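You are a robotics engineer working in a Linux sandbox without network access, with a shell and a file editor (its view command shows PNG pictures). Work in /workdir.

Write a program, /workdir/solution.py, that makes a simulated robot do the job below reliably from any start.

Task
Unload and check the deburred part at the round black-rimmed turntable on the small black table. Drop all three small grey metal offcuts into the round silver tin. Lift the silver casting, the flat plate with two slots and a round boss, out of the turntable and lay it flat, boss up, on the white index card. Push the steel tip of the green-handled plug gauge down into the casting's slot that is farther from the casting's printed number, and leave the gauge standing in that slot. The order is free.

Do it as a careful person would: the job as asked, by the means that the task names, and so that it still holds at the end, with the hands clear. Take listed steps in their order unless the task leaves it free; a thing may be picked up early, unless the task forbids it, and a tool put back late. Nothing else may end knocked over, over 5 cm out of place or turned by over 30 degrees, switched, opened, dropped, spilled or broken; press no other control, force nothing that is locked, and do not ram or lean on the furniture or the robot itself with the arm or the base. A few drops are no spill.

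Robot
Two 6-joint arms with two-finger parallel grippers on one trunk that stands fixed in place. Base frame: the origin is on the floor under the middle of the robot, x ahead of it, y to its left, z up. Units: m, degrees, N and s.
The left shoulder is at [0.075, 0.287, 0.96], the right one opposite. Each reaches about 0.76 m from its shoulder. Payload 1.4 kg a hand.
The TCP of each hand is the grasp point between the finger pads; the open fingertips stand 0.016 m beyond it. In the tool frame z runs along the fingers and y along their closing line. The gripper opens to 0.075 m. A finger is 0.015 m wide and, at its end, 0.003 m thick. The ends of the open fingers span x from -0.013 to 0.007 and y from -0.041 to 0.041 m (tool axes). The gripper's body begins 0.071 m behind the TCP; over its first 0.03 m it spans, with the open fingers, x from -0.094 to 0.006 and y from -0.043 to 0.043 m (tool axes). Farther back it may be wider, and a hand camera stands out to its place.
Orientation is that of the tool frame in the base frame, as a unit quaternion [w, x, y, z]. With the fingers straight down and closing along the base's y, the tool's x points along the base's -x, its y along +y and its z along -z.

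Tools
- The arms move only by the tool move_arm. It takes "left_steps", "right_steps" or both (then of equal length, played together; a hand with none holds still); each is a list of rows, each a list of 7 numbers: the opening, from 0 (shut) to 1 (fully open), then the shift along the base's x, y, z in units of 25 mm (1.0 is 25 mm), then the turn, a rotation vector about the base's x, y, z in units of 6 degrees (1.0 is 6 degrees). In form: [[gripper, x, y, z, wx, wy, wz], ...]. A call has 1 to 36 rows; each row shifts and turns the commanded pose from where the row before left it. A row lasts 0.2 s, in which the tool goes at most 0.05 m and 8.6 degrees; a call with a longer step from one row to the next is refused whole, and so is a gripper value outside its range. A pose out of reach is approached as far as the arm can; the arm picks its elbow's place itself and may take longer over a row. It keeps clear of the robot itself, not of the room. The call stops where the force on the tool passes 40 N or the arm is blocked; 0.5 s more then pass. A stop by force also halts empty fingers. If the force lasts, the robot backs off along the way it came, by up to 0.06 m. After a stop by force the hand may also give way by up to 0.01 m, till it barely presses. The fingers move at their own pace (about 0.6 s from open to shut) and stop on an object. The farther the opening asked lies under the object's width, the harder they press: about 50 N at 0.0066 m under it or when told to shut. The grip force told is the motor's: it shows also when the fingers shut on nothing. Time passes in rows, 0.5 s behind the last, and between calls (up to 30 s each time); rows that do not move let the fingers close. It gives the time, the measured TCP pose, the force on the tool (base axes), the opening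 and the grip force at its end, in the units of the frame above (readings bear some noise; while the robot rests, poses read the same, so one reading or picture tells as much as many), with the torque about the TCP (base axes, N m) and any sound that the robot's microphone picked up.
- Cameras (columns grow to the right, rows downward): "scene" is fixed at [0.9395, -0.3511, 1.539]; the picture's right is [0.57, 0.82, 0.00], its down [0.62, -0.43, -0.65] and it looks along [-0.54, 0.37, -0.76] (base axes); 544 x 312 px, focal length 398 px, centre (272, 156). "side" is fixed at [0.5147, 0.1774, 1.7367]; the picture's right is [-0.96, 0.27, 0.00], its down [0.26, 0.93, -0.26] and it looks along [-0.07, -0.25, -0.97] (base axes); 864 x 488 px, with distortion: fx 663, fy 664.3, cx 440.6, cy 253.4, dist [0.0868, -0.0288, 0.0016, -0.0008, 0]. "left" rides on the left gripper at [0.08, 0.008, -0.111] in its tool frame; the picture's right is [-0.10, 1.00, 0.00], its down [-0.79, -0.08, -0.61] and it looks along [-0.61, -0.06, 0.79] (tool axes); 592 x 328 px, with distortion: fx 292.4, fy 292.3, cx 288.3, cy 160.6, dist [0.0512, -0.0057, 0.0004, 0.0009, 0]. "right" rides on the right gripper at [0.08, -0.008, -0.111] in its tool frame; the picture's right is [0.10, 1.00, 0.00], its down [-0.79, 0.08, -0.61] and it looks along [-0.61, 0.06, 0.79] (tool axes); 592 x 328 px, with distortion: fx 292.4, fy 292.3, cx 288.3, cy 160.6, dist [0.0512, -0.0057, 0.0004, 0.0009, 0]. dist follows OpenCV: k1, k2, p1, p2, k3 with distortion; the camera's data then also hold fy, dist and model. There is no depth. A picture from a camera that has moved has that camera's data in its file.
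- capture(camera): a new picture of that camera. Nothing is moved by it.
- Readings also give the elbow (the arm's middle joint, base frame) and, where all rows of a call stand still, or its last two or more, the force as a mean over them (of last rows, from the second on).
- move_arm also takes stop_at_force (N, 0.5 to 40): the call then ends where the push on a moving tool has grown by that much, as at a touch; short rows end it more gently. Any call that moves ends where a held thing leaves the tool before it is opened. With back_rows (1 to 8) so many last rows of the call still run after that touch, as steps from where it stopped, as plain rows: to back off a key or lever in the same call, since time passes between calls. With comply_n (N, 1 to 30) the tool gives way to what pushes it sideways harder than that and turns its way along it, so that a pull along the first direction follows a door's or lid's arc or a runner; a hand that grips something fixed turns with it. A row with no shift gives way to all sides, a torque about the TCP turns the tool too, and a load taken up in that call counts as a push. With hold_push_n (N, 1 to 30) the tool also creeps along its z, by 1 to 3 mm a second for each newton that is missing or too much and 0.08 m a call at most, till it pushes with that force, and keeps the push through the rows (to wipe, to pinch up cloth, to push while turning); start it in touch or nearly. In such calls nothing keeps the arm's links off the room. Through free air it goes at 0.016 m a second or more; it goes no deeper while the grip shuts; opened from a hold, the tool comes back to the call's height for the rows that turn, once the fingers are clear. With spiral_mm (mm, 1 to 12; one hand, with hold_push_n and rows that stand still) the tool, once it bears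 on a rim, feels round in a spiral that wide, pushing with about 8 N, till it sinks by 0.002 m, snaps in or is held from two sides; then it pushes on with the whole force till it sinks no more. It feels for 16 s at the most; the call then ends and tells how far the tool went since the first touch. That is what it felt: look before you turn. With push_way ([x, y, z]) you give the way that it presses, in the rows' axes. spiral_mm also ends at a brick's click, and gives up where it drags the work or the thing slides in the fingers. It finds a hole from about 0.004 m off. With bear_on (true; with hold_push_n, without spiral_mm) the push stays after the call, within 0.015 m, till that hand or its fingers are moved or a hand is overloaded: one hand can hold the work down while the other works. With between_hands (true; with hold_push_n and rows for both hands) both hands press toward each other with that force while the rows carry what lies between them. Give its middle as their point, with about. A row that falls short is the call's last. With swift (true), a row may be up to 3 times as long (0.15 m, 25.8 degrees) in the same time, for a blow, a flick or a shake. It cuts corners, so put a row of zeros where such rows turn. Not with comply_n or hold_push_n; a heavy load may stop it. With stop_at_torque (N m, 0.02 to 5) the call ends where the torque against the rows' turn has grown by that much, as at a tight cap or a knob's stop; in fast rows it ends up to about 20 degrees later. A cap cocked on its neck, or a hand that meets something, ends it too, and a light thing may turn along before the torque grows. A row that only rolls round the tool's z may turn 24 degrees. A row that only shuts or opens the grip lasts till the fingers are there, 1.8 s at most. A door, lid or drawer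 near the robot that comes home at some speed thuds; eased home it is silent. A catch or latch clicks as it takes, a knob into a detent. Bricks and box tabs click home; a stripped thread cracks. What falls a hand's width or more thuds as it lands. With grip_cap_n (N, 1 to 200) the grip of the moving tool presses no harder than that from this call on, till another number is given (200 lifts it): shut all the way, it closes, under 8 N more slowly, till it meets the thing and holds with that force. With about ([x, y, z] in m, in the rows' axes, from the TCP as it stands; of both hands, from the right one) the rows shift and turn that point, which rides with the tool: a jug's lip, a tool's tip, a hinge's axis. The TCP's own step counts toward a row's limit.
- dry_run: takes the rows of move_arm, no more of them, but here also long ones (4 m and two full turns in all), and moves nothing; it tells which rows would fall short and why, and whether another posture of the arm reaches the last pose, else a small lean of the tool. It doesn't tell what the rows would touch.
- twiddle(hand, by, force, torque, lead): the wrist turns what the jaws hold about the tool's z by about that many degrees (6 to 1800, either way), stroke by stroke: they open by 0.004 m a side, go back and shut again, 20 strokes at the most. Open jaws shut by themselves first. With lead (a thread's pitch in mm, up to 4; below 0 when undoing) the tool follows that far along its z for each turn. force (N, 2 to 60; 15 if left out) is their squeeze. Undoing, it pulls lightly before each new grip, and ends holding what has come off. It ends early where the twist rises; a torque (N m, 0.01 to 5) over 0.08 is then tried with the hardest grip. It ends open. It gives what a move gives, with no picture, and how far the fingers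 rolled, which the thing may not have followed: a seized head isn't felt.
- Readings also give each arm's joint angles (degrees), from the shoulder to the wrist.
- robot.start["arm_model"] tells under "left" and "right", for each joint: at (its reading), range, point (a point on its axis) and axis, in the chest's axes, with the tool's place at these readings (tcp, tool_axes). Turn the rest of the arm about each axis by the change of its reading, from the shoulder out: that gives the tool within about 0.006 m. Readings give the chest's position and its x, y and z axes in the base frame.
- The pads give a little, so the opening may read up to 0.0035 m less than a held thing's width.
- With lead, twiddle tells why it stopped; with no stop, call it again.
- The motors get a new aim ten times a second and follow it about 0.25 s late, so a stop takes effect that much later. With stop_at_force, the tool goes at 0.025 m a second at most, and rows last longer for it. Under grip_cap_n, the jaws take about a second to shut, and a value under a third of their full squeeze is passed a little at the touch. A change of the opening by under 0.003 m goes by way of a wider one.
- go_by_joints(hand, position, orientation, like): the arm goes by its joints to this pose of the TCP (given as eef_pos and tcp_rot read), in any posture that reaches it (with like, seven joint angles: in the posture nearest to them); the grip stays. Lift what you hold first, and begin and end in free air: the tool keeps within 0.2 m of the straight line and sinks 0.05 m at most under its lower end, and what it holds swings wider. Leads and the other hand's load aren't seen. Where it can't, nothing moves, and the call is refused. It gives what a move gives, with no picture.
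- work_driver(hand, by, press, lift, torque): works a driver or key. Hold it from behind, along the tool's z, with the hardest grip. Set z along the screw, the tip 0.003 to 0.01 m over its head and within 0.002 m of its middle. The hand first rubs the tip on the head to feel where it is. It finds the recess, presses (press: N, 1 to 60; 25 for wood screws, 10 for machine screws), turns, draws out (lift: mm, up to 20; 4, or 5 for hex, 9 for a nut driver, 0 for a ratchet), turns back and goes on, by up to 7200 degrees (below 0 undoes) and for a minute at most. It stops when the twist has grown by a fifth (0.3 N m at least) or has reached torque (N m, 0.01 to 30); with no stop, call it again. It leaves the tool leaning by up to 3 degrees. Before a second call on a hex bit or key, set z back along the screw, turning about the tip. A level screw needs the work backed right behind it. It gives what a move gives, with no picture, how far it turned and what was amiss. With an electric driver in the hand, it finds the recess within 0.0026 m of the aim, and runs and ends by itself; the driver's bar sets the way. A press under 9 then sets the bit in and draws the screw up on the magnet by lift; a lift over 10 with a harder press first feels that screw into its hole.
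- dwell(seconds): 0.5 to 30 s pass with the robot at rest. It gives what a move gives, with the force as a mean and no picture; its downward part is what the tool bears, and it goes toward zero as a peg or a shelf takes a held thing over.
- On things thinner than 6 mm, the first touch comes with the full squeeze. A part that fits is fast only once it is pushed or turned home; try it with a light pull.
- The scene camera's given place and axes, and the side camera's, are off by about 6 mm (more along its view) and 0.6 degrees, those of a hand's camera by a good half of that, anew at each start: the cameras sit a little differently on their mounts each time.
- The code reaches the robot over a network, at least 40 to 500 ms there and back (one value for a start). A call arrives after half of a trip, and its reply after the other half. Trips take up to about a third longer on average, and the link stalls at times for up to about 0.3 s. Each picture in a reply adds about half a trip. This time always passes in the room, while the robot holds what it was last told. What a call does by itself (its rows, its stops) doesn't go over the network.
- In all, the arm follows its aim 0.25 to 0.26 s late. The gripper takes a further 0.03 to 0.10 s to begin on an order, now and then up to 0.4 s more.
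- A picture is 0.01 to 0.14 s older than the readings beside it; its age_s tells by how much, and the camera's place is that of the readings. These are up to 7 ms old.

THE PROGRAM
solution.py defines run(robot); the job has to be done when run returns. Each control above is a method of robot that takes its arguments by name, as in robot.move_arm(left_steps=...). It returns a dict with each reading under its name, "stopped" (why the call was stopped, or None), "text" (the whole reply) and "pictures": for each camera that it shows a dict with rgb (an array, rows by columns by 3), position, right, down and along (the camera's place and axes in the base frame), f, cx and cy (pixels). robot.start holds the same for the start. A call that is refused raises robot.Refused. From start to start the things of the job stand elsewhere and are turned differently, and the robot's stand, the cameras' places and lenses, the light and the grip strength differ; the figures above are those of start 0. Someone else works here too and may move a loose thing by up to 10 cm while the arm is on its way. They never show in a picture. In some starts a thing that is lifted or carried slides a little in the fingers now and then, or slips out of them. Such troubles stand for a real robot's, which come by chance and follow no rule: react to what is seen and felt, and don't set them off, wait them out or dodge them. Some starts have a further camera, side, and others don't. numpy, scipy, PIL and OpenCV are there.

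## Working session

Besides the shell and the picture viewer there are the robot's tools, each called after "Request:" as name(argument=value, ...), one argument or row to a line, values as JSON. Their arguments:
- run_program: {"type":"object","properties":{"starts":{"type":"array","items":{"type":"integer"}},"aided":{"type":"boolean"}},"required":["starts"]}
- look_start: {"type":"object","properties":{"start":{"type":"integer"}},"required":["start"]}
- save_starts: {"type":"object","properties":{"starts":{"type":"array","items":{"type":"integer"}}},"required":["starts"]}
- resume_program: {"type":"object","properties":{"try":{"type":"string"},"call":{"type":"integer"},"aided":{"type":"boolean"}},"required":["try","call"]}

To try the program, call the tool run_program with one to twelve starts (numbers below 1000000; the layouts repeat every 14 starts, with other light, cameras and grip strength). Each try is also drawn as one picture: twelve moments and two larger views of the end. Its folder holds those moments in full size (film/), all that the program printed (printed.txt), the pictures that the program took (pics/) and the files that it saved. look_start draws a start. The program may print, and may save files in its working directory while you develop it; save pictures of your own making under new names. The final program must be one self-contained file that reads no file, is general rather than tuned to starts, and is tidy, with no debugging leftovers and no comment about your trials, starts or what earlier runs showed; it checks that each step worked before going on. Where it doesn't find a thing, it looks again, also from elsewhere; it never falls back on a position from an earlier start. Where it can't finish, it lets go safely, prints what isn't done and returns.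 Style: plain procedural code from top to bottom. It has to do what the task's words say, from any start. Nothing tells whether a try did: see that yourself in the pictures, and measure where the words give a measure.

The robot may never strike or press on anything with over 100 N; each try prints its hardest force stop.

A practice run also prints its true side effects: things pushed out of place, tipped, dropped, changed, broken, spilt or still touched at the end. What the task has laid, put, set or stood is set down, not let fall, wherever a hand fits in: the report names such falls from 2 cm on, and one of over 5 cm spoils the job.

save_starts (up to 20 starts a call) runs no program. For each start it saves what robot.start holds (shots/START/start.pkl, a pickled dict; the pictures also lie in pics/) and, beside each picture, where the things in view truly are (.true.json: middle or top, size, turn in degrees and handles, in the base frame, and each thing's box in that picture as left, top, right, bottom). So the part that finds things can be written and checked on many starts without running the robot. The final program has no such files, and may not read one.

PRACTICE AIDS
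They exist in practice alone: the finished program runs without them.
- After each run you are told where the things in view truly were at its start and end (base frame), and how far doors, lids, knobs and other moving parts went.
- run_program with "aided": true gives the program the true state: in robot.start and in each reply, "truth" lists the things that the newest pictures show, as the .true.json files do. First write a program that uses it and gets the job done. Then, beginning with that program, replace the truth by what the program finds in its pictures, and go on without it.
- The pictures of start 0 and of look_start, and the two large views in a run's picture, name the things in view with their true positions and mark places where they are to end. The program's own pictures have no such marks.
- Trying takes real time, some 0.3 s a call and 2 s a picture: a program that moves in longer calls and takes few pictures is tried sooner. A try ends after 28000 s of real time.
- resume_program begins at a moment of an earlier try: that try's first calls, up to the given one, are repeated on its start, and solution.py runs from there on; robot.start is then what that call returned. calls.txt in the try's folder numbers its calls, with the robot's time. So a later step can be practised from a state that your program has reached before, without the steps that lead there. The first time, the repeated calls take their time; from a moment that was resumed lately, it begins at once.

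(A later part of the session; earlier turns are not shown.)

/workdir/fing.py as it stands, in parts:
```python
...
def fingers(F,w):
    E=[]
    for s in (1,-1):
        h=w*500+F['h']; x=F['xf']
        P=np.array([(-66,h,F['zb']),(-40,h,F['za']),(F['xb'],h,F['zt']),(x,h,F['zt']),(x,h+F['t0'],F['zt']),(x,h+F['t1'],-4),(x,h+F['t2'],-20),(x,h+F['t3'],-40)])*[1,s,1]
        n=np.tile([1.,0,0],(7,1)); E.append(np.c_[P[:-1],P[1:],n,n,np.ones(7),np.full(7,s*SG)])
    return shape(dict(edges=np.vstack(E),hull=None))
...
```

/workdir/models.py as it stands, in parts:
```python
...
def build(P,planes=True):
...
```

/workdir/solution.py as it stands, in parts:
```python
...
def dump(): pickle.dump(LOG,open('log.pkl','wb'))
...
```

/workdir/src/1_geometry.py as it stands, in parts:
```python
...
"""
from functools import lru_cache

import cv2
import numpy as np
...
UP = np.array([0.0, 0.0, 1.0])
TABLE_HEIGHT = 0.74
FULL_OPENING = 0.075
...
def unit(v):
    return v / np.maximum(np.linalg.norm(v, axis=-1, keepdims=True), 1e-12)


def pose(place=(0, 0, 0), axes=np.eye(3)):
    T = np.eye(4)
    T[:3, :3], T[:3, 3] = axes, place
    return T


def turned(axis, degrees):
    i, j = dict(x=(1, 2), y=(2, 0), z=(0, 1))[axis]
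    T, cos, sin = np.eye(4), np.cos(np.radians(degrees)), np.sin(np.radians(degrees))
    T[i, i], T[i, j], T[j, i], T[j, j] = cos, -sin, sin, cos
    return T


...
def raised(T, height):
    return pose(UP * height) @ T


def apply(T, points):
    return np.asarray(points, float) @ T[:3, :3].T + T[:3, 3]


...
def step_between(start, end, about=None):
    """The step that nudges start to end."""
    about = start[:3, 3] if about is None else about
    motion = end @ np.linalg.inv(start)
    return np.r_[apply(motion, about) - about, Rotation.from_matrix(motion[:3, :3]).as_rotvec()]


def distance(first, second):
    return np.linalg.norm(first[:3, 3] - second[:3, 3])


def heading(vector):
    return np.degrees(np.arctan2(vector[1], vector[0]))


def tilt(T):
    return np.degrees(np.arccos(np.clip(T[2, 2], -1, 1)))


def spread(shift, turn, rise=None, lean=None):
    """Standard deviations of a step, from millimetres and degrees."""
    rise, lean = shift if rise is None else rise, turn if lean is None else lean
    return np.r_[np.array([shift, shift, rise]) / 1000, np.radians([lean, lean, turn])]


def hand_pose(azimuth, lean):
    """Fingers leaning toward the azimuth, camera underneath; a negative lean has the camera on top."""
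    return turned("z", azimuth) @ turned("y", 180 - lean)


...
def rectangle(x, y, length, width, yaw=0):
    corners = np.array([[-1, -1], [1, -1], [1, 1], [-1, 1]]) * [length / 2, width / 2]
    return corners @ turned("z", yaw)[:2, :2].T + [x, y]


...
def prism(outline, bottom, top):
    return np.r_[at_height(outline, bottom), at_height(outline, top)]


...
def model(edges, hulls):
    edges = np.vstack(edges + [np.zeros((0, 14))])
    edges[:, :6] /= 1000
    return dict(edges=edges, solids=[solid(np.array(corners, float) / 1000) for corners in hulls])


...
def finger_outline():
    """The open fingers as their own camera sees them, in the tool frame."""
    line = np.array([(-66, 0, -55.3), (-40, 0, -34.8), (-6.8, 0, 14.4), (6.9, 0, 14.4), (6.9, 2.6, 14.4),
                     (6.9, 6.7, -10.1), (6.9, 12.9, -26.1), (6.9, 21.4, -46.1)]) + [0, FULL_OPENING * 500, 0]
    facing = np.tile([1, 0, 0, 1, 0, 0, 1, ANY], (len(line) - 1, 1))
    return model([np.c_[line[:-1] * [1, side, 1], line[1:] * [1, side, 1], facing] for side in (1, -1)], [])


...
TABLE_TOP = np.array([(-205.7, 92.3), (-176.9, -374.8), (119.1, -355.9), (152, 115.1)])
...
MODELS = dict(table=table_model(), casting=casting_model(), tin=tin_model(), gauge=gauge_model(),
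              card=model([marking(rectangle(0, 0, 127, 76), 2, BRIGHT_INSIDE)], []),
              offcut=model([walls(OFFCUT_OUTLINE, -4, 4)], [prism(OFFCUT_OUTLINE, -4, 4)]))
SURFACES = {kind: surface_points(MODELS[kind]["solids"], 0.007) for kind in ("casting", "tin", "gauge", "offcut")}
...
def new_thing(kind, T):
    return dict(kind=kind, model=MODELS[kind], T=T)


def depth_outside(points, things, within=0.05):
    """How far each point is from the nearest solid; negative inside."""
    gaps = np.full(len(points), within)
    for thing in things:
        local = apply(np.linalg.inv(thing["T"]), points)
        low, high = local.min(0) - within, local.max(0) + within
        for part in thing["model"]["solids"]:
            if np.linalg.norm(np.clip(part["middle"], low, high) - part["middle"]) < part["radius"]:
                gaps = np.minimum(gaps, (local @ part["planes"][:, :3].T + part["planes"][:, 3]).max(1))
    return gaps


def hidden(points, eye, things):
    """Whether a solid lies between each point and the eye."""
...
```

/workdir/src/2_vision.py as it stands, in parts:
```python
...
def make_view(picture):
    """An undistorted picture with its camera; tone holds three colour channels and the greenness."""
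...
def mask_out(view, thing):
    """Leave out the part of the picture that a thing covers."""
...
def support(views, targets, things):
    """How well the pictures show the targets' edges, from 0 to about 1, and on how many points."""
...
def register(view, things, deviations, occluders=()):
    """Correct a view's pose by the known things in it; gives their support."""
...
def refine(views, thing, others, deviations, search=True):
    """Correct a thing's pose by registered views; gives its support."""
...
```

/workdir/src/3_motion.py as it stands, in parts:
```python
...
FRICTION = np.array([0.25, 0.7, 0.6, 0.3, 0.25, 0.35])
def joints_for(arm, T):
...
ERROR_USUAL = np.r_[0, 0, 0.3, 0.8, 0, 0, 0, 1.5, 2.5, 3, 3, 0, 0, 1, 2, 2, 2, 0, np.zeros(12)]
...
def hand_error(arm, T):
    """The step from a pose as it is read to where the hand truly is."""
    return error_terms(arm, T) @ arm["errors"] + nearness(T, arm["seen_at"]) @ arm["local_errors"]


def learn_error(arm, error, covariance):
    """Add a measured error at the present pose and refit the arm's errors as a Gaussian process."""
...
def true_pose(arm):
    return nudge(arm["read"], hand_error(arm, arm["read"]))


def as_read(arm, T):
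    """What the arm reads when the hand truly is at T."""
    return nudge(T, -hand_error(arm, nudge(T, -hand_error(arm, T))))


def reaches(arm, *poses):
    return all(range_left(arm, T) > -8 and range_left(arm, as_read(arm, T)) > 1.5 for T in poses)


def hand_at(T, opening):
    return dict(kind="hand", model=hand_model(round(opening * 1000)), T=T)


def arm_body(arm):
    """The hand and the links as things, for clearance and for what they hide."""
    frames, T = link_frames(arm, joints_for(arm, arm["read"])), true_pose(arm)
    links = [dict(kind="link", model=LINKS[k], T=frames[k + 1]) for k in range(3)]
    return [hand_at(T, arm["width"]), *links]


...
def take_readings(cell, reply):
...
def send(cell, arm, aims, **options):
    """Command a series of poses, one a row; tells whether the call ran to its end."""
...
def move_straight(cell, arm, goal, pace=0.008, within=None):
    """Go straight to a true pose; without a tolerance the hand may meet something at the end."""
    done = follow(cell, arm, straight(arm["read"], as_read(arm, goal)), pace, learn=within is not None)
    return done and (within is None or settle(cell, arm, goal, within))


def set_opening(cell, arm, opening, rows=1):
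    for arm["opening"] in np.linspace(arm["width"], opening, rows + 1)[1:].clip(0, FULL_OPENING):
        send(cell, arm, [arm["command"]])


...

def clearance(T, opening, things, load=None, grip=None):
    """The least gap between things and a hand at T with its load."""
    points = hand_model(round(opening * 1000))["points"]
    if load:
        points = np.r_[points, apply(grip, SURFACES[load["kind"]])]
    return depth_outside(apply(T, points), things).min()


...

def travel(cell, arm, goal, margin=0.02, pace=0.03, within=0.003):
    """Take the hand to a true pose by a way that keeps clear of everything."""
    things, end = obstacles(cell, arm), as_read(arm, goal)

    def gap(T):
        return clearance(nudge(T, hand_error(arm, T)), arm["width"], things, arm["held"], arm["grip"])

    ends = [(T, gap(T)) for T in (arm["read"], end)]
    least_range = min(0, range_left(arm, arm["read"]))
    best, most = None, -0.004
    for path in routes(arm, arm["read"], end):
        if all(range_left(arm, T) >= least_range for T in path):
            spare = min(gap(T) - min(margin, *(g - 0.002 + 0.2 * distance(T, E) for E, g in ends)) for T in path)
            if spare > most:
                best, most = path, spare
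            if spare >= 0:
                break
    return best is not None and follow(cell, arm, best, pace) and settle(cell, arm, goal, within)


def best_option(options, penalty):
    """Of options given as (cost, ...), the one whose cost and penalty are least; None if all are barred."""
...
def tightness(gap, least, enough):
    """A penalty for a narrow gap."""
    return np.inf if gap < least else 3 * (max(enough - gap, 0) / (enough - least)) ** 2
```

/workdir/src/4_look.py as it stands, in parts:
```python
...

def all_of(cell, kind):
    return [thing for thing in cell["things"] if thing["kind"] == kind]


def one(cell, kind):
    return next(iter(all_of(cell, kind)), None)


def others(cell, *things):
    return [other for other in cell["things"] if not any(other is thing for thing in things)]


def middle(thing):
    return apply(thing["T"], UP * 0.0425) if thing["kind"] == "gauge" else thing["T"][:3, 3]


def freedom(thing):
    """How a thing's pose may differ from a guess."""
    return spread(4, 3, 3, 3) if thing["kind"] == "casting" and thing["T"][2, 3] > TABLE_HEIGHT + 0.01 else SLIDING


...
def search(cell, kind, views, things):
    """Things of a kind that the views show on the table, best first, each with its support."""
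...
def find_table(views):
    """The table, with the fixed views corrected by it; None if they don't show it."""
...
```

View /workdir/v/a.png

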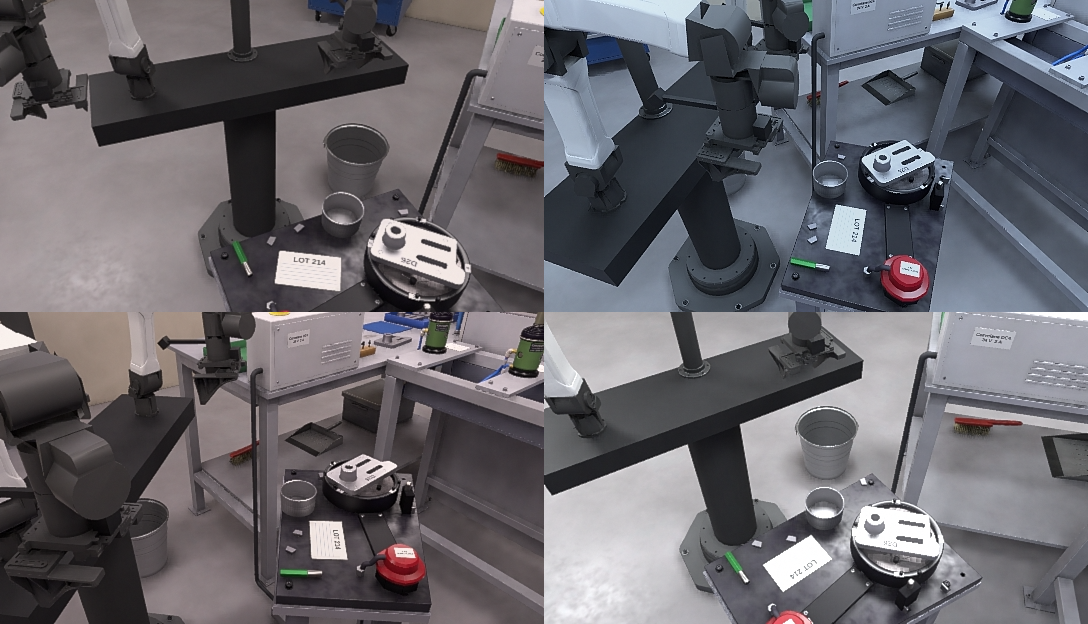

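```bash
cd /workdir && cat >> src/4_look.py <<'EOF'
# ---------------------------------------------------------------- looking

RAILS = 262
LEAST_SUPPORT = dict(casting=0.4, tin=0.35, card=0.5, gauge=0.3, offcut=0.3)
SURVEY_SPOTS = [[("right", -0.12, -0.28), ("right", -0.11, -0.14), ("left", -0.12, 0.03)],
                [("right", -0.05, -0.30), ("right", -0.14, -0.20), ("right", 0.02, -0.12), ("left", -0.15, -0.04),
                 ("left", 0.02, 0.05)]]


def camera_mount(arm, picture):
    """Where a hand's camera truly sits in the tool frame, by the outline of the open fingers."""
    view = make_view(picture)
    view["T"] = np.linalg.inv(arm["read"]) @ view["T"]
    view["pivot"], view["valid"][RAILS:] = view["T"][:3, 3], False
    given = view["T"]
    value, _ = register(view, [dict(model=finger_outline(), T=np.eye(4))], spread(3, 0.35))
    return view["T"] if value > 0.4 else given


def capture(cell, camera):
    return make_view(cell["robot"].capture(camera=camera)["pictures"][camera])


def mask_arms(view, arms):
    for arm in arms:
        for part in arm_body(arm):
            mask_out(view, part)


def fixed_views(cell):
    views = [dict(capture(cell, name), T=T) for name, T in cell["cameras"].items()]
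    for view in views:
        mask_arms(view, cell["arms"].values())
    return views


def hand_view(cell, arm):
    """A picture from a hand's camera; the things in it correct where the hand is taken to be."""
    view, T = capture(cell, arm["side"]), true_pose(arm)
    view.update(T=T @ arm["mount"], pivot=T[:3, 3])
    view["valid"][RAILS:] = False
    mask_out(view, dict(T=T, model=dict(solids=hand_at(T, arm["width"])["model"]["solids"][:4])))
    mask_arms(view, [other_arm(cell, arm)])
    landmarks = [thing for thing in cell["things"] if thing["sure"]]
    expected, rest = view["T"], others(cell, *landmarks)
    for deviations in (spread(2.5, 0.6), spread(7, 2))[len(arm["samples"]) < 2:]:
        view["T"] = expected
        value, count = register(view, landmarks, deviations, rest)
        if value > 0.4 and count > 15:
            information = fit([view], landmarks, [(view, expected, deviations)], (1.2,), rest)
            covariance = np.linalg.inv(information / 4 + np.diag(spread(30, 8) ** -2.0)) + np.diag(spread(0.4, 0.1) ** 2)
            learn_error(arm, step_between(arm["read"], view["T"] @ np.linalg.inv(arm["mount"])), covariance)
            break
    view["T"] = true_pose(arm) @ arm["mount"]
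    if arm["held"]:
        arm["held"]["T"] = true_pose(arm) @ arm["grip"]
    return view


def park(cell, arm):
    """Take a hand back beside the trunk, out of the other's way."""
    y = one(cell, "table")["T"][1, 3] + 0.06 if arm["side"] == "left" else -0.42
    goal = pose((0.27, y, 0.98)) @ hand_pose(0, 0)
    return distance(true_pose(arm), goal) < 0.04 or travel(cell, arm, goal, within=0.02)


def watch(cell, arm, targets, away, avoid=(), turn=0):
    """Point a hand's camera at some points from about that far away, clear of things to avoid."""
    centre, options = targets.mean(0), []
    things, outward = obstacles(cell, arm) + list(avoid), heading(centre - arm["base"])
    for swing, lean, farther in product(range(-60, 61, 15), range(0, 50, 8), (0, 0.03, 0.06, 0.1)):
        T = hand_pose(outward + swing, lean)
        sight = (T @ arm["mount"])[:3, :3] @ unit(np.array([0, -0.27, 1]))
        T = pose(centre - (away + farther) * sight - apply(T, arm["mount"][:3, 3])) @ T
        options.append((abs(swing - turn) / 60 + lean / 40 + farther / 0.05, T))

    def penalty(T):
        if not reaches(arm, T):
            return np.inf
        covered = hidden(targets, apply(T, arm["mount"][:3, 3]), things).mean()
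        return 4 * covered + tightness(clearance(T, FULL_OPENING, things + [air_over_table(cell)]), 0.015, 0.03)

    best = best_option(options, penalty)
    set_opening(cell, arm, FULL_OPENING)
    return best is not None and travel(cell, arm, *best, within=0.02)


def find_again(cell, kind, views, left_out=()):
    """Search the table for a thing of a kind and enter it; what isn't found is no longer sure."""
    thing = one(cell, kind)
    unsure = [other for other in cell["things"] if not other["sure"] and other["kind"] == "offcut"]
    found = search(cell, kind, views, others(cell, thing, *unsure, *left_out))
    seen = bool(found) and found[0]["support"] > LEAST_SUPPORT[kind]
    if seen and thing:
        thing["T"] = found[0]["T"]
    elif seen:
        thing = found[0]
        cell["things"].append(thing)
    if thing:
        thing["sure"] = seen
    return seen


def find_offcuts(cell, views):
    """Enter the offcuts that lie on the table, as many as are not yet in the tin."""
    cell["things"] = others(cell, *[thing for thing in all_of(cell, "offcut") if not is_held(cell, thing)])
    for thing in search(cell, "offcut", views, cell["things"]):
        taken = cell["empty spots"] + [other["T"] for other in all_of(cell, "offcut")]
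        if (len(all_of(cell, "offcut")) < cell["offcuts left"] and thing["support"] > LEAST_SUPPORT["offcut"]
                and all(distance(thing["T"], T) > 0.012 for T in taken)):
            cell["things"].append(thing)


def is_held(cell, thing):
    return any(arm["held"] is thing for arm in cell["arms"].values())


def survey(cell):
    """Look the table over with the free hands and the fixed cameras, each time from other places."""
    views, table, number = [], one(cell, "table"), cell["surveys"]
    cell["surveys"] += 1
    for side, x, y in SURVEY_SPOTS[number % 2]:
        arm, spot = cell["arms"][side], apply(table["T"], [(x, y, 0.01)])
        if not arm["held"]:
            park(cell, other_arm(cell, arm))
            if watch(cell, arm, spot, 0.24, turn=(0, 30, -30)[number % 3]):
                views.append(hand_view(cell, arm))
    views += fixed_views(cell)
    for kind in ("casting", "tin", "card", "gauge"):
        thing = one(cell, kind)
        if thing and is_held(cell, thing):
            continue
        if thing and refine(views, thing, others(cell, thing), freedom(thing))[0] > LEAST_SUPPORT[kind]:
            thing["sure"] = True
        else:
            find_again(cell, kind, views)
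    find_offcuts(cell, views)


def is_missing(cell, thing, views):
    """Whether the views should show a thing but don't."""
    rest = others(cell, thing)
    value, count = support(views, [thing], rest)
    if count < (12 if thing["kind"] == "offcut" else 25) or value > LEAST_SUPPORT[thing["kind"]]:
        return False
    return refine(views, dict(thing), rest, freedom(thing))[0] < LEAST_SUPPORT[thing["kind"]]


def all_in_place(cell, views):
    """Check the loose things against new views and find those again that were moved."""
    missing = [thing for thing in cell["things"]
               if thing["sure"] and thing["kind"] != "table" and is_missing(cell, thing, views)]
    before = [thing["T"] for thing in missing]
    if missing:
        views = views + fixed_views(cell)
    for thing in missing:
        if thing["kind"] != "offcut":
            find_again(cell, thing["kind"], views)
            continue
        found = search(cell, "offcut", views, others(cell, thing))
        found = [other for other in found if distance(other["T"], thing["T"]) < 0.13]
        if found and found[0]["support"] > LEAST_SUPPORT["offcut"]:
            thing["T"] = found[0]["T"]
        else:
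            thing["sure"] = False
    return all(thing["sure"] and distance(thing["T"], T) < 0.005 for thing, T in zip(missing, before))


EOF
python3 - <<'EOF'
s=open('/workdir/src/1_geometry.py').read()
s=s.replace("from functools import lru_cache\n","from functools import lru_cache\nfrom itertools import product\n")
s=s.replace("return dict(kind=kind, model=MODELS[kind], T=T)","return dict(kind=kind, model=MODELS[kind], T=T, sure=True)")
open('/workdir/src/1_geometry.py','w').write(s)
s=open('/workdir/src/3_motion.py').read()
i=s.index('def set_opening'); j=s.index('def clearance')
s=s[:i]+'''def set_opening(cell, arm, opening, **options):
    if opening != arm["opening"]:
        arm["opening"] = min(opening, FULL_OPENING)
        send(cell, arm, [arm["command"]], **options)


def other_arm(cell, arm):
    return cell["arms"]["left" if arm["side"] == "right" else "right"]


def obstacles(cell, arm, without=(), with_other_arm=True):
    """All that an arm has to keep clear of, but for what it holds."""
    things = [*cell["things"], *cell["room"], *(arm_body(other_arm(cell, arm)) if with_other_arm else [])]
    return [thing for thing in things if not any(thing is skipped for skipped in (arm["held"], *without))]


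def air_over_table(cell):
    """The layer in which a thing may turn up that someone has moved."""
    return dict(kind="air", model=MODELS["air"], T=one(cell, "table")["T"])


'''+s[j:]
s=s.replace('''def travel(cell, arm, goal, margin=0.02, pace=0.03, within=0.003):
    """Take the hand to a true pose by a way that keeps clear of everything."""
    things, end = obstacles(cell, arm), as_read(arm, goal)
''','''def travel(cell, arm, goal, low=False, within=0.003):
    """Take the hand to a true pose by a way that keeps clear of everything; low ways are for loads."""
    things, end = obstacles(cell, arm) + ([] if low else [air_over_table(cell)]), as_read(arm, goal)
    margin, pace = (0.012, 0.02) if low else (0.018, 0.03)
''')
open('/workdir/src/3_motion.py','w').write(s)
s=open('/workdir/src/1_geometry.py').read()
s=s.replace('''              offcut=model(''','''              air=model([], [prism(TABLE_TOP, 0, 45)]),
              offcut=model(''')
s=s.replace('''def depth_outside(''','''def all_of(cell, kind):
    return [thing for thing in cell["things"] if thing["kind"] == kind]


def one(cell, kind):
    return next(iter(all_of(cell, kind)), None)


def others(cell, *things):
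    return [other for other in cell["things"] if not any(other is thing for thing in things)]


def depth_outside(''')
open('/workdir/src/1_geometry.py','w').write(s)
s=open('/workdir/src/4_look.py').read()
i=s.index('def all_of'); j=s.index('def middle')
open('/workdir/src/4_look.py','w').write(s[:i]+s[j:])
EOF
cat > src/5_job.py <<'EOF'
# ---------------------------------------------------------------- picking up

HOVER = 0.06


def backed_off(T, height):
    """A hand pose drawn back to a height above itself, halfway between upward and along the fingers."""
    way = UP - T[:3, 2]
    return pose(way / way[2] * height) @ T


def just_above_table(T, opening, gap):
    """A hand pose shifted up or down till its fingertips are that far from the table."""
    tips = [(x, y * (opening / 2 + 0.003), 0.016) for x in (-0.007, 0.007) for y in (-1, 1)]
    return raised(T, TABLE_HEIGHT + gap - apply(T, tips)[:, 2].min())


def without_table_top(things):
    """Obstacles for fingers that are meant to come down to the table."""
    table = next(thing for thing in things if thing["kind"] == "table")
    top, *fixtures = table["model"]["solids"]
    return [thing for thing in things if thing is not table] + [
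        dict(table, model=dict(solids=fixtures)), dict(table, model=dict(solids=[top]), T=raised(table["T"], -0.007))]


def grasp_penalty(arm, T, opening, things, height=HOVER):
    if not reaches(arm, T, backed_off(T, height)):
        return np.inf
    return tightness(min(clearance(backed_off(T, h), opening, things) for h in (0, 0.02, 0.04)), 0.002, 0.008)


def approach(cell, arm, thing, grasp, opening, height=HOVER):
    """Bring the open fingers round a thing, looking on the way; fails if anything is not as expected."""
    relative = np.linalg.inv(thing["T"]) @ grasp
    park(cell, other_arm(cell, arm))
    if not travel(cell, arm, backed_off(grasp, height)):
        return False
    for next_height in (0.02, 0):
        view = hand_view(cell, arm)
        if not all_in_place(cell, [view]):
            return False
        refine([view], thing, others(cell, thing), freedom(thing) / 2)
        set_opening(cell, arm, opening)
        if not move_straight(cell, arm, backed_off(thing["T"] @ relative, next_height), within=0.0012) and next_height:
            pass
    return True


def close_on(cell, arm, thing, least, most):
    """Shut the fingers and tell whether they hold something of the right width."""
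    set_opening(cell, arm, 0)
    if least < arm["width"] < most:
        arm.update(held=thing, grip=np.linalg.inv(true_pose(arm)) @ thing["T"], held_width=arm["width"])
        thing["sure"] = False
    return arm["held"] is thing


def still_holds(arm):
    if arm["held"] and arm["width"] < arm["held_width"] / 2:
        arm.update(held=None, load=0)
    return arm["held"] is not None


def withdraw(cell, arm, height=HOVER):
    move_straight(cell, arm, backed_off(true_pose(arm), height), 0.012)


# ---------------------------------------------------------------- offcuts

def plan_offcut_grasp(cell, offcut):
    """The arm, hand pose and opening with which to take an offcut across its width."""
    yaw, centre, options = heading(offcut["T"][:3, 0]), offcut["T"][:3, 3], []
    things = without_table_top(others(cell, offcut) + cell["room"])
    for arm, flip, skew, lean, side, opening in product(cell["arms"].values(), (0, 180), (0, -12, 12, -24, 24),
                                                        range(-32, 49, 8), (0, -6, 6, -12, 12, -20, 20), (0.034, 0.026)):
        T = turned("z", yaw + flip + skew) @ turned("x", side) @ hand_pose(0, lean)
        if joints_for(arm, pose(centre) @ T)[2] > 0:
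            T = just_above_table(pose(centre - 0.012 * T[:3, 2]) @ T, opening, 0.0015)
            cost = (skew / 15) ** 2 + (lean / 25) ** 2 + (side / 10) ** 2 + (0.034 - opening) / 0.01
            options.append((cost, arm, T, opening))
    return best_option(options, lambda arm, T, opening: grasp_penalty(arm, T, opening, things))


def plan_drop(cell, arm):
    """The hand pose in which to let go of an offcut, as deep in the tin as is safe."""
    tin, things, options = one(cell, "tin"), obstacles(cell, arm), []
    outward = heading(tin["T"][:3, 3] - arm["base"])
    for swing, lean, back, height in product((0, -25, 25, -50, 50), range(0, 49, 8), (-0.01, 0, 0.01, 0.018),
                                             (0.02, 0.03, 0.045, 0.06)):
        T = hand_pose(outward + swing, lean)
        spot = tin["T"][:3, 3] + UP * height - back * turned("z", outward + swing)[:3, 0]
        cost = abs(swing) / 100 + abs(lean - 16) / 50 + abs(back) / 0.03 + height / 0.012
        options.append((cost, pose(spot - apply(T, arm["grip"][:3, 3])) @ T, 0.07 - height))

    def penalty(T, rise):
        if not reaches(arm, T, raised(T, rise)):
            return np.inf
        return tightness(clearance(T, arm["width"] + 0.012, things), 0.004, 0.012)

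    return best_option(options, penalty)


def drop_in_tin(cell, arm):
    """Carry the held offcut over the tin, make sure of the tin, and let go inside it."""
    tin = one(cell, "tin")
    for _ in range(4):
        if not tin["sure"]:
            survey(cell)
        plan = plan_drop(cell, arm)
        if not plan or not travel(cell, arm, raised(*plan)) or not still_holds(arm):
            return False
        goal, view = np.linalg.inv(tin["T"]) @ plan[0], hand_view(cell, arm)
        if all_in_place(cell, [view]):
            refine([view], tin, others(cell, tin), spread(3, 0.01, 0.2), search=False)
            move_straight(cell, arm, tin["T"] @ goal, within=0.004)
            cell["things"] = others(cell, arm["held"])
            set_opening(cell, arm, arm["held_width"] + 0.012)
            arm["held"] = None
            move_straight(cell, arm, raised(tin["T"] @ goal, plan[1]), 0.012)
            return True
    return False


def clear_offcuts(cell):
    for _ in range(12):
        if not cell["offcuts left"]:
            return
        offcuts = [thing for thing in all_of(cell, "offcut") if thing["sure"]]
        if not offcuts:
            survey(cell)
            continue
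        offcut = max(offcuts, key=lambda thing: thing["T"][1, 3])
        plan = plan_offcut_grasp(cell, offcut)
        if plan is None:
            offcut["sure"] = False
            continue
        arm, grasp, opening = plan
        if not approach(cell, arm, offcut, grasp, opening):
            continue
        if not close_on(cell, arm, offcut, 0.004, 0.025):
            set_opening(cell, arm, opening)
            offcut["sure"] = False
        withdraw(cell, arm)
        if still_holds(arm) and drop_in_tin(cell, arm):
            cell["offcuts left"] -= 1


# ---------------------------------------------------------------- the job

def set_up(robot):
    """The state of the work: both arms, the fixed cameras and the things found."""
    start = robot.start
    cell = {"robot": robot, "arms": {}, "things": [], "room": [], "cameras": {},
            "surveys": 0, "offcuts left": 3, "empty spots": []}
    for side, y in (("left", 0.3), ("right", -0.3)):
        cell["arms"][side] = dict(side=side, base=np.array(start["chest position"]) + [0.06, y, 0], opening=FULL_OPENING,
                                  held=None, grip=None, load=0, droop=np.zeros(6), friction=FRICTION, samples=[],
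                                  errors=ERROR_USUAL, seen_at=np.zeros((0, 4, 4)), local_errors=np.zeros((0, 6)))
    take_readings(cell, start)
    for side, arm in cell["arms"].items():
        arm.update(command=arm["read"], mount=camera_mount(arm, start["pictures"][side]))
    views = {name: make_view(start["pictures"][name]) for name in ("scene", "side") if name in start["pictures"]}
    for view in views.values():
        mask_arms(view, cell["arms"].values())
    table = find_table(list(views.values()))
    cell["things"].append(table)
    cell["cameras"] = {name: view["T"] for name, view in views.items()}
    cell["room"] = [dict(kind="beam", model=model([], [prism(rectangle(30, 0, 280, 900), 0, 870)]), T=np.eye(4)),
                    dict(kind="bench", model=model([], [prism(rectangle(0, 550, 2000, 500), -700, 700)]), T=table["T"])]
    for kind in ("casting", "tin", "card", "gauge"):
        find_again(cell, kind, list(views.values()))
    for thing in all_of(cell, "casting"):
        thing["sure"] = False
    return cell


def run(robot):
    cell = set_up(robot)
    survey(cell)
    clear_offcuts(cell)
EOF
cat > src/debug.py <<'EOF'


# ================= debug hooks
import pickle, time, traceback, sys, copy
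np.set_printoptions(precision=1, suppress=True, linewidth=220, legacy='1.25')
DBG = dict(calls=0, clock=0, pics=0, truth=None, depth=0, log=[], t0=time.time(), cell=None, moves=[])
NAMES={'finished casting':'casting','index card':'card','offcut tin':'tin','sprue offcut':'offcut','plug gauge':'gauge'}
def P(*a): print('[%d %.0fs]'%(DBG['calls'],DBG['clock']), ' '*DBG['depth'], *a)
def mm(s): return '%s %s'%(np.array(s[:3])*1e3, np.degrees(s[3:]))
class Proxy:
    def __init__(s, r):
        s.r=r; s.start=r.start; s.Refused=r.Refused
        if OPT.get('noside') and 'pictures' in s.start: s.start['pictures'].pop('side',None)
    def __getattr__(s, n):
        def f(**k):
            r=getattr(s.r,n)(**k); DBG['calls']+=1; DBG['clock']=r.get('clock',DBG['clock'])
            if r.get('truth'): DBG['truth']=r['truth']
            if n!='capture':
                extra=[l for l in r['text'].split('\n') if not l.startswith(('left_','right_','clock','chest'))]
                if r['stopped'] or extra: P('!!',r['stopped'],' | '.join(extra)[:400])
                DBG['moves'].append((DBG['calls'],k,{a:b for a,b in r.items() if a not in('text','truth','pictures')}))
            return r
        return f
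def strip(cell):
    def th(t): return t and {k:v for k,v in t.items() if k!='model'}
    c={k:v for k,v in cell.items() if k not in('robot','things','arms','room')}
    c['things']=[th(t) for t in cell['things']]; c['room']=cell['room']
    c['arms']={s:dict(a,held=next((i for i,t in enumerate(cell['things']) if t is a['held']),None)) for s,a in cell['arms'].items()}
    return copy.deepcopy(c)
def unstrip(c,robot):
    c=copy.deepcopy(c); c['robot']=robot
    for t in c['things']: t['model']=MODELS[t['kind']]
    for a in c['arms'].values(): a['held']=None if a['held'] is None else c['things'][a['held']]
    return c
def centre_of(t): return apply(t['T'],UP*.023) if t['kind']=='casting' else apply(t['T'],UP*.025) if t['kind']=='tin' else middle(t)
def vs_truth(t):
    if not DBG['truth'] or 'offset' not in DBG: return ''
    c=[(np.array(x['centre'])+DBG['offset'],x) for x in DBG['truth'] if NAMES.get(x['name'])==t['kind']]
    if not c: return 'unseen'
    p,x=min(c,key=lambda c:np.linalg.norm(c[0]-centre_of(t)))
    return 'err%s yaw %.0f/%s tilt %.1f/%s'%((centre_of(t)-p)*1e3,heading(t['T'][:3,0]),x['yaw'],tilt(t['T']),x['tilt'])
def show(cell):
    for t in cell['things']: P('  .',t['kind'],(centre_of(t)*1e3).round(),'sure' if t['sure'] else 'UNSURE','%.2f'%t.get('support',0),vs_truth(t))
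def trace(name, after=None, before=None):
    f=globals()[name]
    def g(*a,**k):
        if before: before(*a,**k)
        DBG['depth']+=1
        try: r=f(*a,**k)
        finally: DBG['depth']-=1
        if after: after(r,*a,**k)
        else: P(name,'->',r if isinstance(r,(bool,np.bool_,type(None),float,int)) else type(r).__name__)
        return r
    globals()[name]=g
def t_view(v,cell,arm):
    e=hand_error(arm,arm['read']); DBG['pics']+=1
    sup=' '.join('%s %.2f/%d'%(t['kind'][:3],*s) for t in cell['things'] for s in [support([v],[t],others(cell,t))] if s[1]>3)
    P('view',arm['side'],'e',mm(e),'d',mm(e-DBG['e0']),'' if len(arm['samples'])>DBG['n0'] else 'NOT REGISTERED',sup)
    DBG['log'].append(dict(call=DBG['calls'],cam=arm['side'],T=v['T'],K=v['K'],valid=np.packbits(v['valid']),cell=strip(cell),truth=DBG['truth']))
def b_view(cell,arm): DBG['e0']=hand_error(arm,arm['read']); DBG['n0']=len(arm['samples'])
def t_fixed(vs,cell):
    for k,(n,v) in enumerate(zip(cell['cameras'],vs)):
        DBG['log'].append(dict(call=DBG['calls']-len(vs)+1+k,cam=n,T=v['T'],K=v['K'],valid=np.packbits(v['valid']),cell=strip(cell),truth=DBG['truth']))
def t_move(name):
    def t(r,cell,arm,goal,*a,**k):
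        if OPT.get('verbose') or not r: P(name,arm['side'],r,'n',DBG['calls']-DBG['c0'+name],'to',(goal[:3,3]*1e3).round(),'miss',mm(step_between(goal,true_pose(arm))),'F',arm['force'],'w %.1f'%(arm['width']*1e3))
    trace(name,t,lambda *a,**k:DBG.__setitem__('c0'+name,DBG['calls']))
def t_setup(cell,robot):
    DBG['cell']=cell
    c=[x for x in robot.start.get('truth') or [] if x['name']=='finished casting']; DBG['truth']=robot.start.get('truth')
    if c: DBG['offset']=one(cell,'table')['T'][:3,3]-[c[0]['centre'][0]+.0015,c[0]['centre'][1]+.0005,.74]; P('offset',DBG['offset']*1e3)
    for a in cell['arms'].values(): P('mount',a['mount'][:3,3]*1e3)
def checkpoint(name):
    def b(cell,*a,**k):
        P('>>',name); DBG['log'].append(dict(call=DBG['calls'],mark=name,cell=strip(cell),offset=DBG.get('offset')))
    return b
trace('hand_view',t_view,b_view); trace('fixed_views',t_fixed); trace('set_up',t_setup)
t_move('travel'); t_move('move_straight')
trace('survey',lambda r,cell,*a,**k:(P('survey'),show(cell)),checkpoint('survey'))
trace('is_missing',lambda r,cell,t,v: r and P('MISSING',t['kind'],vs_truth(t)))
trace('find_again',lambda r,cell,kind,*a,**k: (not r or cell['surveys']) and P('find_again',kind,r,one(cell,kind) and vs_truth(one(cell,kind))))
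trace('close_on',lambda r,cell,arm,t,*a,**k: P('close_on',t['kind'],r,'w %.1f'%(arm['width']*1e3),vs_truth(t),'F',arm['force']))
def pose_txt(T): return '%s az %.0f lean %.0f side %.0f'%((T[:3,3]*1e3).round(),heading(T[:3,1])-90,np.degrees(np.arcsin(-T[2,0])),np.degrees(np.arcsin(T[2,1])))
def t_plan(name):
    def t(r,*a,**k):
        P(name,'%.1fs'%(time.time()-DBG['tp']),None if r is None else [x['side'] if isinstance(x,dict) else pose_txt(x) if getattr(x,'shape',0)==(4,4) else round(x,3) if isinstance(x,float) else '.' for x in r])
    trace(name,t,lambda *a,**k:DBG.__setitem__('tp',time.time()))
for n in list(globals()):
    if n.startswith('plan_'): t_plan(n)
for n in ('approach','drop_in_tin'): trace(n)
for n in ('clear_offcuts','place_casting','stand_gauge','set_down_casting','insert_gauge','turn_gauge'):
    if n in globals(): trace(n,None,checkpoint(n))
_run=run
def run(robot):
    robot=Proxy(robot)
    try:
        if 'experiment' in globals(): experiment(robot)
        else: _run(robot)
    except Exception: traceback.print_exc(file=sys.stdout)
    finally:
        if DBG['cell']: DBG['log'].append(dict(call=DBG['calls'],mark='end',cell=strip(DBG['cell']),offset=DBG.get('offset')))
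        pickle.dump(dict(log=DBG['log'],moves=DBG['moves']),open('log.pkl','wb')); P('real %.0fs cpu %.0fs'%(time.time()-DBG['t0'],time.process_time()))
EOF
cat > build.sh <<'EOF'
#!/bin/bash
# build.sh            -> final solution.py
# build.sh "dict(verbose=1)" [experiment.py] -> with debug hooks
cd /workdir; cat src/[0-9]_*.py > solution.py
if [ -n "$1" ]; then echo -e "\n\nOPT=$1" >> solution.py; cat src/debug.py >> solution.py; [ -n "$2" ] && cat "$2" >> solution.py; fi
python3 -m py_compile solution.py && wc -l solution.py; rm -rf __pycache__
EOF
chmod +x build.sh; ./build.sh "dict(verbose=1)"
```

```text
1362 solution.py
```

Request:
run_program(
  starts=[0],
  aided=true,
)

```text
start 0: the program ran to its end; ended at 170 s after 82 calls; force stops 0; side effects: none; picture: runs/005_start0/film.png
truly, at the start (base frame, m): sprue offcut middle [0.509, -0.227, 0.744], turned -135.0 degrees; offcut tin middle [0.499, -0.053, 0.765], turned -135.0 degrees; sprue offcut middle [0.512, -0.181, 0.744], turned -115.0 degrees; sprue offcut middle [0.507, 0.11, 0.744], turned 6.0 degrees; finished casting middle [0.654, 0.03, 0.819], turned -135.0 degrees; index card middle [0.575, -0.169, 0.741], turned -85.0 degrees; plug gauge middle [0.523, -0.286, 0.747], turned -85.0 degrees; deburred slot top [0.659, 0.062, 0.797], turned -135.0 degrees
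truly, at the end (base frame, m): sprue offcut middle [0.501, -0.053, 0.756], turned -155.0 degrees; offcut tin middle [0.499, -0.053, 0.765], turned -135.0 degrees; sprue offcut middle [0.501, -0.049, 0.748], turned -135.0 degrees; sprue offcut middle [0.516, -0.065, 0.748], turned -47.0 degrees; finished casting middle [0.654, 0.03, 0.819], turned -135.0 degrees; index card middle [0.575, -0.169, 0.741], turned -85.0 degrees; plug gauge middle [0.523, -0.286, 0.747], turned -85.0 degrees; deburred slot top [0.659, 0.062, 0.797], turned -135.0 degrees; black turntable middle [0.656, 0.03, 0.763], turned to -0.0 degrees (shut 0.0, open 360.0)
truly, parts that move: black turntable turns from 0 (shut) to 360 (open) degrees: -0 at the start, -0 to -0 on the way, -0 at the end
, -80.0]
[67 145s]    move_straight right False n 7 to [ 504. -225.  777.] miss [-0.9  0.3  0.4] [-0.   0.3 -0.1] F [-1.9  0.3 -1.2] w 34.1
[68 145s]    view right e [-5.2  0.  -2. ] [-1.   2.1 -0.5] d [ 0.3 -0.6 -0.1] [-0.1 -0.  -0.2]  tab 0.58/240 tin 0.51/24 car 0.96/51 gau 0.60/93 off 0.42/39
[69 148s]     !! None right joints allow a turn about the tool's z of: [160.0, -80.0]
[70 149s]     !! None right joints allow a turn about the tool's z of: [160.0, -80.0]
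[71 150s]     !! None right joints allow a turn about the tool's z of: [160.0, -80.0]
[72 152s]     !! None right joints allow a turn about the tool's z of: [160.0, -80.0]
[73 153s]     !! None right joints allow a turn about the tool's z of: [160.0, -80.0]
[74 154s]     !! None right joints allow a turn about the tool's z of: [160.0, -80.0]
[75 155s]     !! None right joints allow a turn about the tool's z of: [160.0, -80.0]
[75 155s]    move_straight right False n 7 to [ 504. -224.  757.] miss [ 0.5 -0.4 -1.5] [ 0.1 -0.   0. ] F [-7.8 -1.6  0.6] w 34.1
[75 155s]   approach -> True
[76 156s]    !! None right joints allow a turn about the tool's z of: [160.0, -80.0]
[76 156s]   close_on offcut True w 12.0 err[-2.1  2.2 -0. ] yaw -131/-133.0 tilt 0.0/0 F [2.8 1.5 0.8]
[77 159s]    !! None right joints allow a turn about the tool's z of: [160.0, -80.0]
[77 159s]   move_straight right True n 1 to [ 506. -224.  816.] miss [ 0.2  0.4 -1.4] [ 0.  -0.2 -0. ] F [ 1.5  1.  -1.7] w 12.0
[77 159s]    plan_drop 0.3s ['[493. -53. 772.] az 30 lean 16 side 0', 0.05]
[78 163s]     !! None right joints allow a turn about the tool's z of: [120.0, -120.0]
[78 163s]    travel right True n 1 to [493. -53. 822.] miss [-1.1 -1.  -0.5] [-0.3  0.3  0.4] F [-2.1 -2.   0.4] w 12.0
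[79 163s]    view right e [-3.7 -6.8 -5.4] [-1.5  2.  -0.6] d [0.2 0.  0.6] [ 0. -0. -0.]  tab 0.60/455 cas 0.73/35 tin 0.80/250 car 0.97/81 off 0.15/20
[80 167s]     !! None right joints allow a turn about the tool's z of: [120.0, -120.0]
[80 167s]    move_straight right True n 1 to [493. -53. 771.] miss [0.2 0.8 0.2] [ 0.1 -0.2 -0.2] F [5.6 1.4 0.1] w 12.0
[81 168s]    !! None right joints allow a turn about the tool's z of: [120.0, -120.0]
[82 170s]     !! None right joints allow a turn about the tool's z of: [120.0, -120.0]
[82 170s]    move_straight right True n 1 to [493. -53. 821.] miss [ 0.4 -0.3 -0.6] [-0.   0.   0.1] F [-1.3 -0.8 -2.1] w 24.1
[82 170s]   drop_in_tin -> True
[82 170s]  clear_offcuts -> None
[82 170s]  real 294s cpu 44s
```

```bash
cd /workdir && grep -v "joints allow" runs/005_start0/printed.txt | cut -c1-210 | head -72
python3 - <<'EOF'
s=open('/workdir/src/debug.py').read()
s=s.replace("""def P(*a): print('[%d %.0fs]'%(DBG['calls'],DBG['clock']), ' '*DBG['depth'], *a)""","""DBGF=open('dbg.txt','w')
def P(*a): print('[%d]'%DBG['calls'], ' '*DBG['depth'], *a, file=DBGF, flush=True)""")
s=s.replace("""if not l.startswith(('left_','right_','clock','chest'))]""","""if not l.startswith(('left_','right_','clock','chest')) and 'joints allow' not in l]""")
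s=s.replace("traceback.print_exc(file=sys.stdout)","traceback.print_exc(file=sys.stdout); traceback.print_exc(file=DBGF)")
s=s.replace("P('real %.0fs cpu %.0fs'%(time.time()-DBG['t0'],time.process_time()))","P('clock %.0fs real %.0fs cpu %.0fs'%(DBG['clock'],time.time()-DBG['t0'],time.process_time()))")
open('/workdir/src/debug.py','w').write(s)
EOF
```

```text
[0 0s]  offset [-4.6  1.4  0. ]
[0 0s]  mount [  80.6    5.2 -107.7]
[0 0s]  mount [  78.4   -7.4 -105.9]
[0 0s]  >> survey
[1 19s]   travel right True n 1 to [ 517. -251.  866.] miss [0.7 0.1 0.8] [ 0.  -0.4 -0.2] F [-8.8 -1.4 -1.8] w 75.0
[2 19s]   view right e [-5.3 -0.8 -2.8] [-0.5  2.  -0.8] d [2.7 0.1 6. ] [-0.2 -0.4 -0.8]  tab 0.69/338 cas 0.83/92 tin 0.77/145 car 1.02/93 gau 0.62/60
[3 23s]   travel right True n 1 to [ 514. -121.  863.] miss [4.2 1.  0.5] [ 0.1 -0.5  0.1] F [-4.5 -1.3 -0.2] w 75.0
[4 23s]   view right e [-4.3 -4.6 -3.8] [-1.1  2.1 -0.8] d [ 0.8 -1.8  0.8] [-0.2  0.2  0. ]  tab 0.69/543 cas 0.73/76 tin 0.79/231 car 1.03/109
[5 29s]   travel right True n 1 to [ 270. -420.  980.] miss [-6.2  2.4 -1.7] [0.4 1.1 0.1] F [-0.7  0.7 -1.5] w 75.0
[6 34s]   travel left True n 1 to [509.  78. 861.] miss [10.  -5.2  2.7] [-1.1 -2.3  0.1] F [-10.7   4.3  -1.3] w 75.0
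[7 34s]   view left e [ -7.3   3.6 -11.4] [ 1.2  2.4 -0. ] d [0. 0. 0.] [0. 0. 0.] NOT REGISTERED tab 0.05/370 cas 0.13/215 tin 0.01/229 car 0.11/49 gau -0.05/42
[9 34s]  survey
[9 34s]    . table [651.  32. 740.] sure 0.00 unseen
[9 34s]    . casting [649.  30. 817.] sure 0.80 err[-0.5 -1.4 -1.6] yaw -135/-135.0 tilt 2.9/3
[9 34s]    . tin [494. -51. 764.] sure 0.75 err[-0.1  0.6 -0.5] yaw -3/-135.0 tilt 0.0/0
[9 34s]    . card [ 570. -167.  740.] sure 1.02 err[-0.4  0.5 -1. ] yaw 95/-85.0 tilt 0.1/0
[9 34s]    . gauge [ 518. -284.  747.] sure 0.57 err[-0.8  0.4 -0.1] yaw -174/-85.0 tilt 90.0/90
[9 34s]    . offcut [503. 111. 744.] sure 0.64 err[ 0.3 -0.1 -0. ] yaw 9/6.0 tilt 0.0/0
[9 34s]    . offcut [ 505. -225.  744.] sure 0.45 err[ 0.5  0.7 -0. ] yaw -133/-135.0 tilt 0.0/0
[9 34s]    . offcut [ 508. -180.  744.] sure 0.45 err[ 0.6 -0.1 -0. ] yaw -112/-115.0 tilt 0.0/0
[9 34s]  >> clear_offcuts
[9 34s]   plan_offcut_grasp 0.9s ['left', '[503. 111. 758.] az 9 lean 0 side 0', 0.034]
[13 49s]    travel left True n 4 to [503. 111. 817.] miss [0.4 1.8 2.2] [0.  0.1 0.1] F [-0.5 -0.6 -0.1] w 75.0
[14 49s]    view left e [-7.1  8.9 -3.8] [ 1.3  2.8 -1.2] d [1.2 5.8 5.6] [ 0.5  0.4 -1.2]  tab 0.68/255 cas 0.77/66 tin 0.66/126 car 0.73/14 off 0.51/38
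[18 57s]    move_straight left True n 3 to [503. 111. 777.] miss [0.2 0.1 0.4] [ 0.2 -0.   0.1] F [ 8.1 -3.2 -1.4] w 33.9
[19 57s]    view left e [-5.1  9.2 -2.9] [ 1.5  3.  -0.9] d [ 3.1 -0.2  1.1] [0.2 0.2 0.3]  tab 0.63/219 cas 0.59/23 tin 0.13/51 off 0.59/38
[19 57s]    MISSING tin err[-0.1  0.6 -0.5] yaw -3/-135.0 tilt 0.0/0
[21 57s]    find_again tin True err[-0.1  0.  -0.1] yaw -2/-135.0 tilt 0.0/0
[22 62s]    move_straight left True n 1 to [502. 111. 757.] miss [-0.  -0.2  0.2] [ 0.1 -0.   0.1] F [ 5.7 -1.3 -1.1] w 33.9
[22 62s]   approach -> True
[23 63s]   close_on offcut True w 12.2 err[ 0.7 -1.1 -0. ] yaw 10/7.0 tilt 0.0/1 F [ 7.1 -3.   0.1]
[24 66s]   move_straight left True n 1 to [501. 112. 816.] miss [ 3.  -1.1  7. ] [-0.4 -0.9  0.1] F [-6.6  2.6 -0.7] w 12.2
[24 66s]    plan_drop 0.6s ['[497. -53. 770.] az -39 lean 32 side 0', 0.05]
[25 71s]    travel left True n 1 to [497. -53. 820.] miss [ 0.7  2.2 -0.5] [-0.1  0.1 -0. ] F [ 3.2 -2.3 -0.6] w 12.2
[26 71s]    view left e [  0.9  14.6 -10.6] [ 3.1  2.5 -0.5] d [5.6 2.2 0. ] [0.2 0.5 0. ]  tab 0.62/347 cas 0.77/260 tin 0.88/251 car 0.45/64 gau 0.69/59 off 0.40/16 off 0.47/28 off 0.48/31
[26 71s]    MISSING card err[-0.4  0.5 -1. ] yaw 95/-85.0 tilt 0.1/0
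[28 71s]    find_again card True err[-0.5  0.3 -0.9] yaw 95/-85.0 tilt 0.0/0
[30 79s]    move_straight left True n 2 to [497. -53. 770.] miss [-0.3 -1.6  1.1] [-0.3 -0.5  0. ] F [ 0.5 -0.3  2.5] w 12.1
[32 83s]    move_straight left True n 1 to [497. -53. 820.] miss [-0.8  0.5 -4.7] [0.4 0.2 0.1] F [-0.6 -1.  -2.4] w 24.1
[32 83s]   drop_in_tin -> True
[32 83s]   plan_offcut_grasp 0.8s ['right', '[ 508. -180.  758.] az 68 lean 0 side 0', 0.034]
[33 88s]    travel left True n 1 to [270.  92. 980.] miss [-0.2  0.3  1.1] [ 0.2 -0.1 -0.6] F [ 1.3 -1.4 -0.1] w 24.1
[34 93s]    travel right True n 1 to [ 508. -180.  817.] miss [0.8 1.5 2.1] [ 0.4 -0.6 -0.1] F [-0.3  0.2  0.5] w 75.0
[35 93s]    view right e [-4.8 -3.3 -2.8] [-1.2  1.9 -1. ] d [ 0.8  0.7 -0.1] [-0.2 -0.  -0.2]  tab 0.67/185 tin 0.67/72 car 1.04/125 off 0.63/16 off 0.60/33
[39 100s]    move_straight right True n 3 to [ 508. -180.  777.] miss [-0.2 -0.1  0.5] [-0.2  0.2 -0.1] F [-6.5 -1.1 -1.2] w 34.2
[40 100s]    view right e [-4.9 -2.1 -1.9] [-1.2  2.1 -0.7] d [0.4 1.4 0.7] [-0.1  0.2  0.2]  tab 0.84/141 tin 0.33/12 car 0.99/130 off 0.60/46 off 0.51/47
[45 108s]    move_straight right True n 5 to [ 506. -180.  758.] miss [-0.3 -0.1 -0.2] [-0.1  0.3  0. ] F [-2.8 -0.9  1.7] w 34.2
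[45 108s]   approach -> True
[46 109s]   close_on offcut True w 12.1 err[ 0.1 -0.2 -0. ] yaw -111/-113.0 tilt 0.0/0 F [2.4 1.1 1.8]
[47 111s]   move_straight right True n 1 to [ 507. -180.  816.] miss [-0.7 -0.2 -5.6] [-0.2  0.3 -0.1] F [-1.4  0.  -2.3] w 12.1
[47 111s]    plan_drop 0.1s ['[492. -54. 771.] az 30 lean 16 side 0', 0.05]
[49 117s]    travel right True n 2 to [492. -54. 821.] miss [-0.   0.1 -2.3] [-0.   0.4 -0.2] F [ 1.7  0.1 -1.6] w 12.1
[50 117s]    view right e [-4.  -6.8 -5.9] [-1.6  2.  -0.6] d [ 0.5 -1.2 -1. ] [-0.2 -0.   0.2]  tab 0.68/454 cas 0.60/28 tin 0.86/252 car 1.04/85 off 0.22/17
[52 122s]    move_straight right True n 2 to [492. -53. 771.] miss [ 0.7 -0.5  0.8] [ 0.  -0.3 -0.2] F [0.3 0.  2.2] w 12.1
[54 125s]    move_straight right True n 1 to [492. -53. 821.] miss [-2.2 -1.  -4.4] [-0.4  0.5  0.1] F [ 0.4 -0.6 -1.9] w 23.9
[54 125s]   drop_in_tin -> True
[54 125s]   plan_offcut_grasp 0.9s ['right', '[ 505. -225.  758.] az 47 lean 0 side 0', 0.034]
[58 133s]    travel right True n 4 to [ 505. -225.  817.] miss [ 0.9 -1.  -1.3] [ 0.1 -0.4 -0.1] F [ 2.2  1.1 -1.9] w 23.9
[59 133s]    view right e [-5.4  0.5 -2.4] [-0.9  2.1 -0.4] d [ 0.2  2.4 -0.2] [ 0.  -0.   0.4]  tab 0.64/367 tin 0.74/87 car 0.99/65 gau 0.46/65 off 0.49/40
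[67 145s]    move_straight right False n 7 to [ 504. -225.  777.] miss [-0.9  0.3  0.4] [-0.   0.3 -0.1] F [-1.9  0.3 -1.2] w 34.1
[68 145s]    view right e [-5.2  0.  -2. ] [-1.   2.1 -0.5] d [ 0.3 -0.6 -0.1] [-0.1 -0.  -0.2]  tab 0.58/240 tin 0.51/24 car 0.96/51 gau 0.60/93 off 0.42/39
[75 155s]    move_straight right False n 7 to [ 504. -224.  757.] miss [ 0.5 -0.4 -1.5] [ 0.1 -0.   0. ] F [-7.8 -1.6  0.6] w 34.1
[75 155s]   approach -> True
[76 156s]   close_on offcut True w 12.0 err[-2.1  2.2 -0. ] yaw -131/-133.0 tilt 0.0/0 F [2.8 1.5 0.8]
[77 159s]   move_straight right True n 1 to [ 506. -224.  816.] miss [ 0.2  0.4 -1.4] [ 0.  -0.2 -0. ] F [ 1.5  1.  -1.7] w 12.0
[77 159s]    plan_drop 0.3s ['[493. -53. 772.] az 30 lean 16 side 0', 0.05]
[78 163s]    travel right True n 1 to [493. -53. 822.] miss [-1.1 -1.  -0.5] [-0.3  0.3  0.4] F [-2.1 -2.   0.4] w 12.0
[79 163s]    view right e [-3.7 -6.8 -5.4] [-1.5  2.  -0.6] d [0.2 0.  0.6] [ 0. -0. -0.]  tab 0.60/455 cas 0.73/35 tin 0.80/250 car 0.97/81 off 0.15/20
[80 167s]    move_straight right True n 1 to [493. -53. 771.] miss [0.2 0.8 0.2] [ 0.1 -0.2 -0.2] F [5.6 1.4 0.1] w 12.0
[82 170s]    move_straight right True n 1 to [493. -53. 821.] miss [ 0.4 -0.3 -0.6] [-0.   0.   0.1] F [-1.3 -0.8 -2.1] w 24.1
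[82 170s]   drop_in_tin -> True
[82 170s]  clear_offcuts -> None
```

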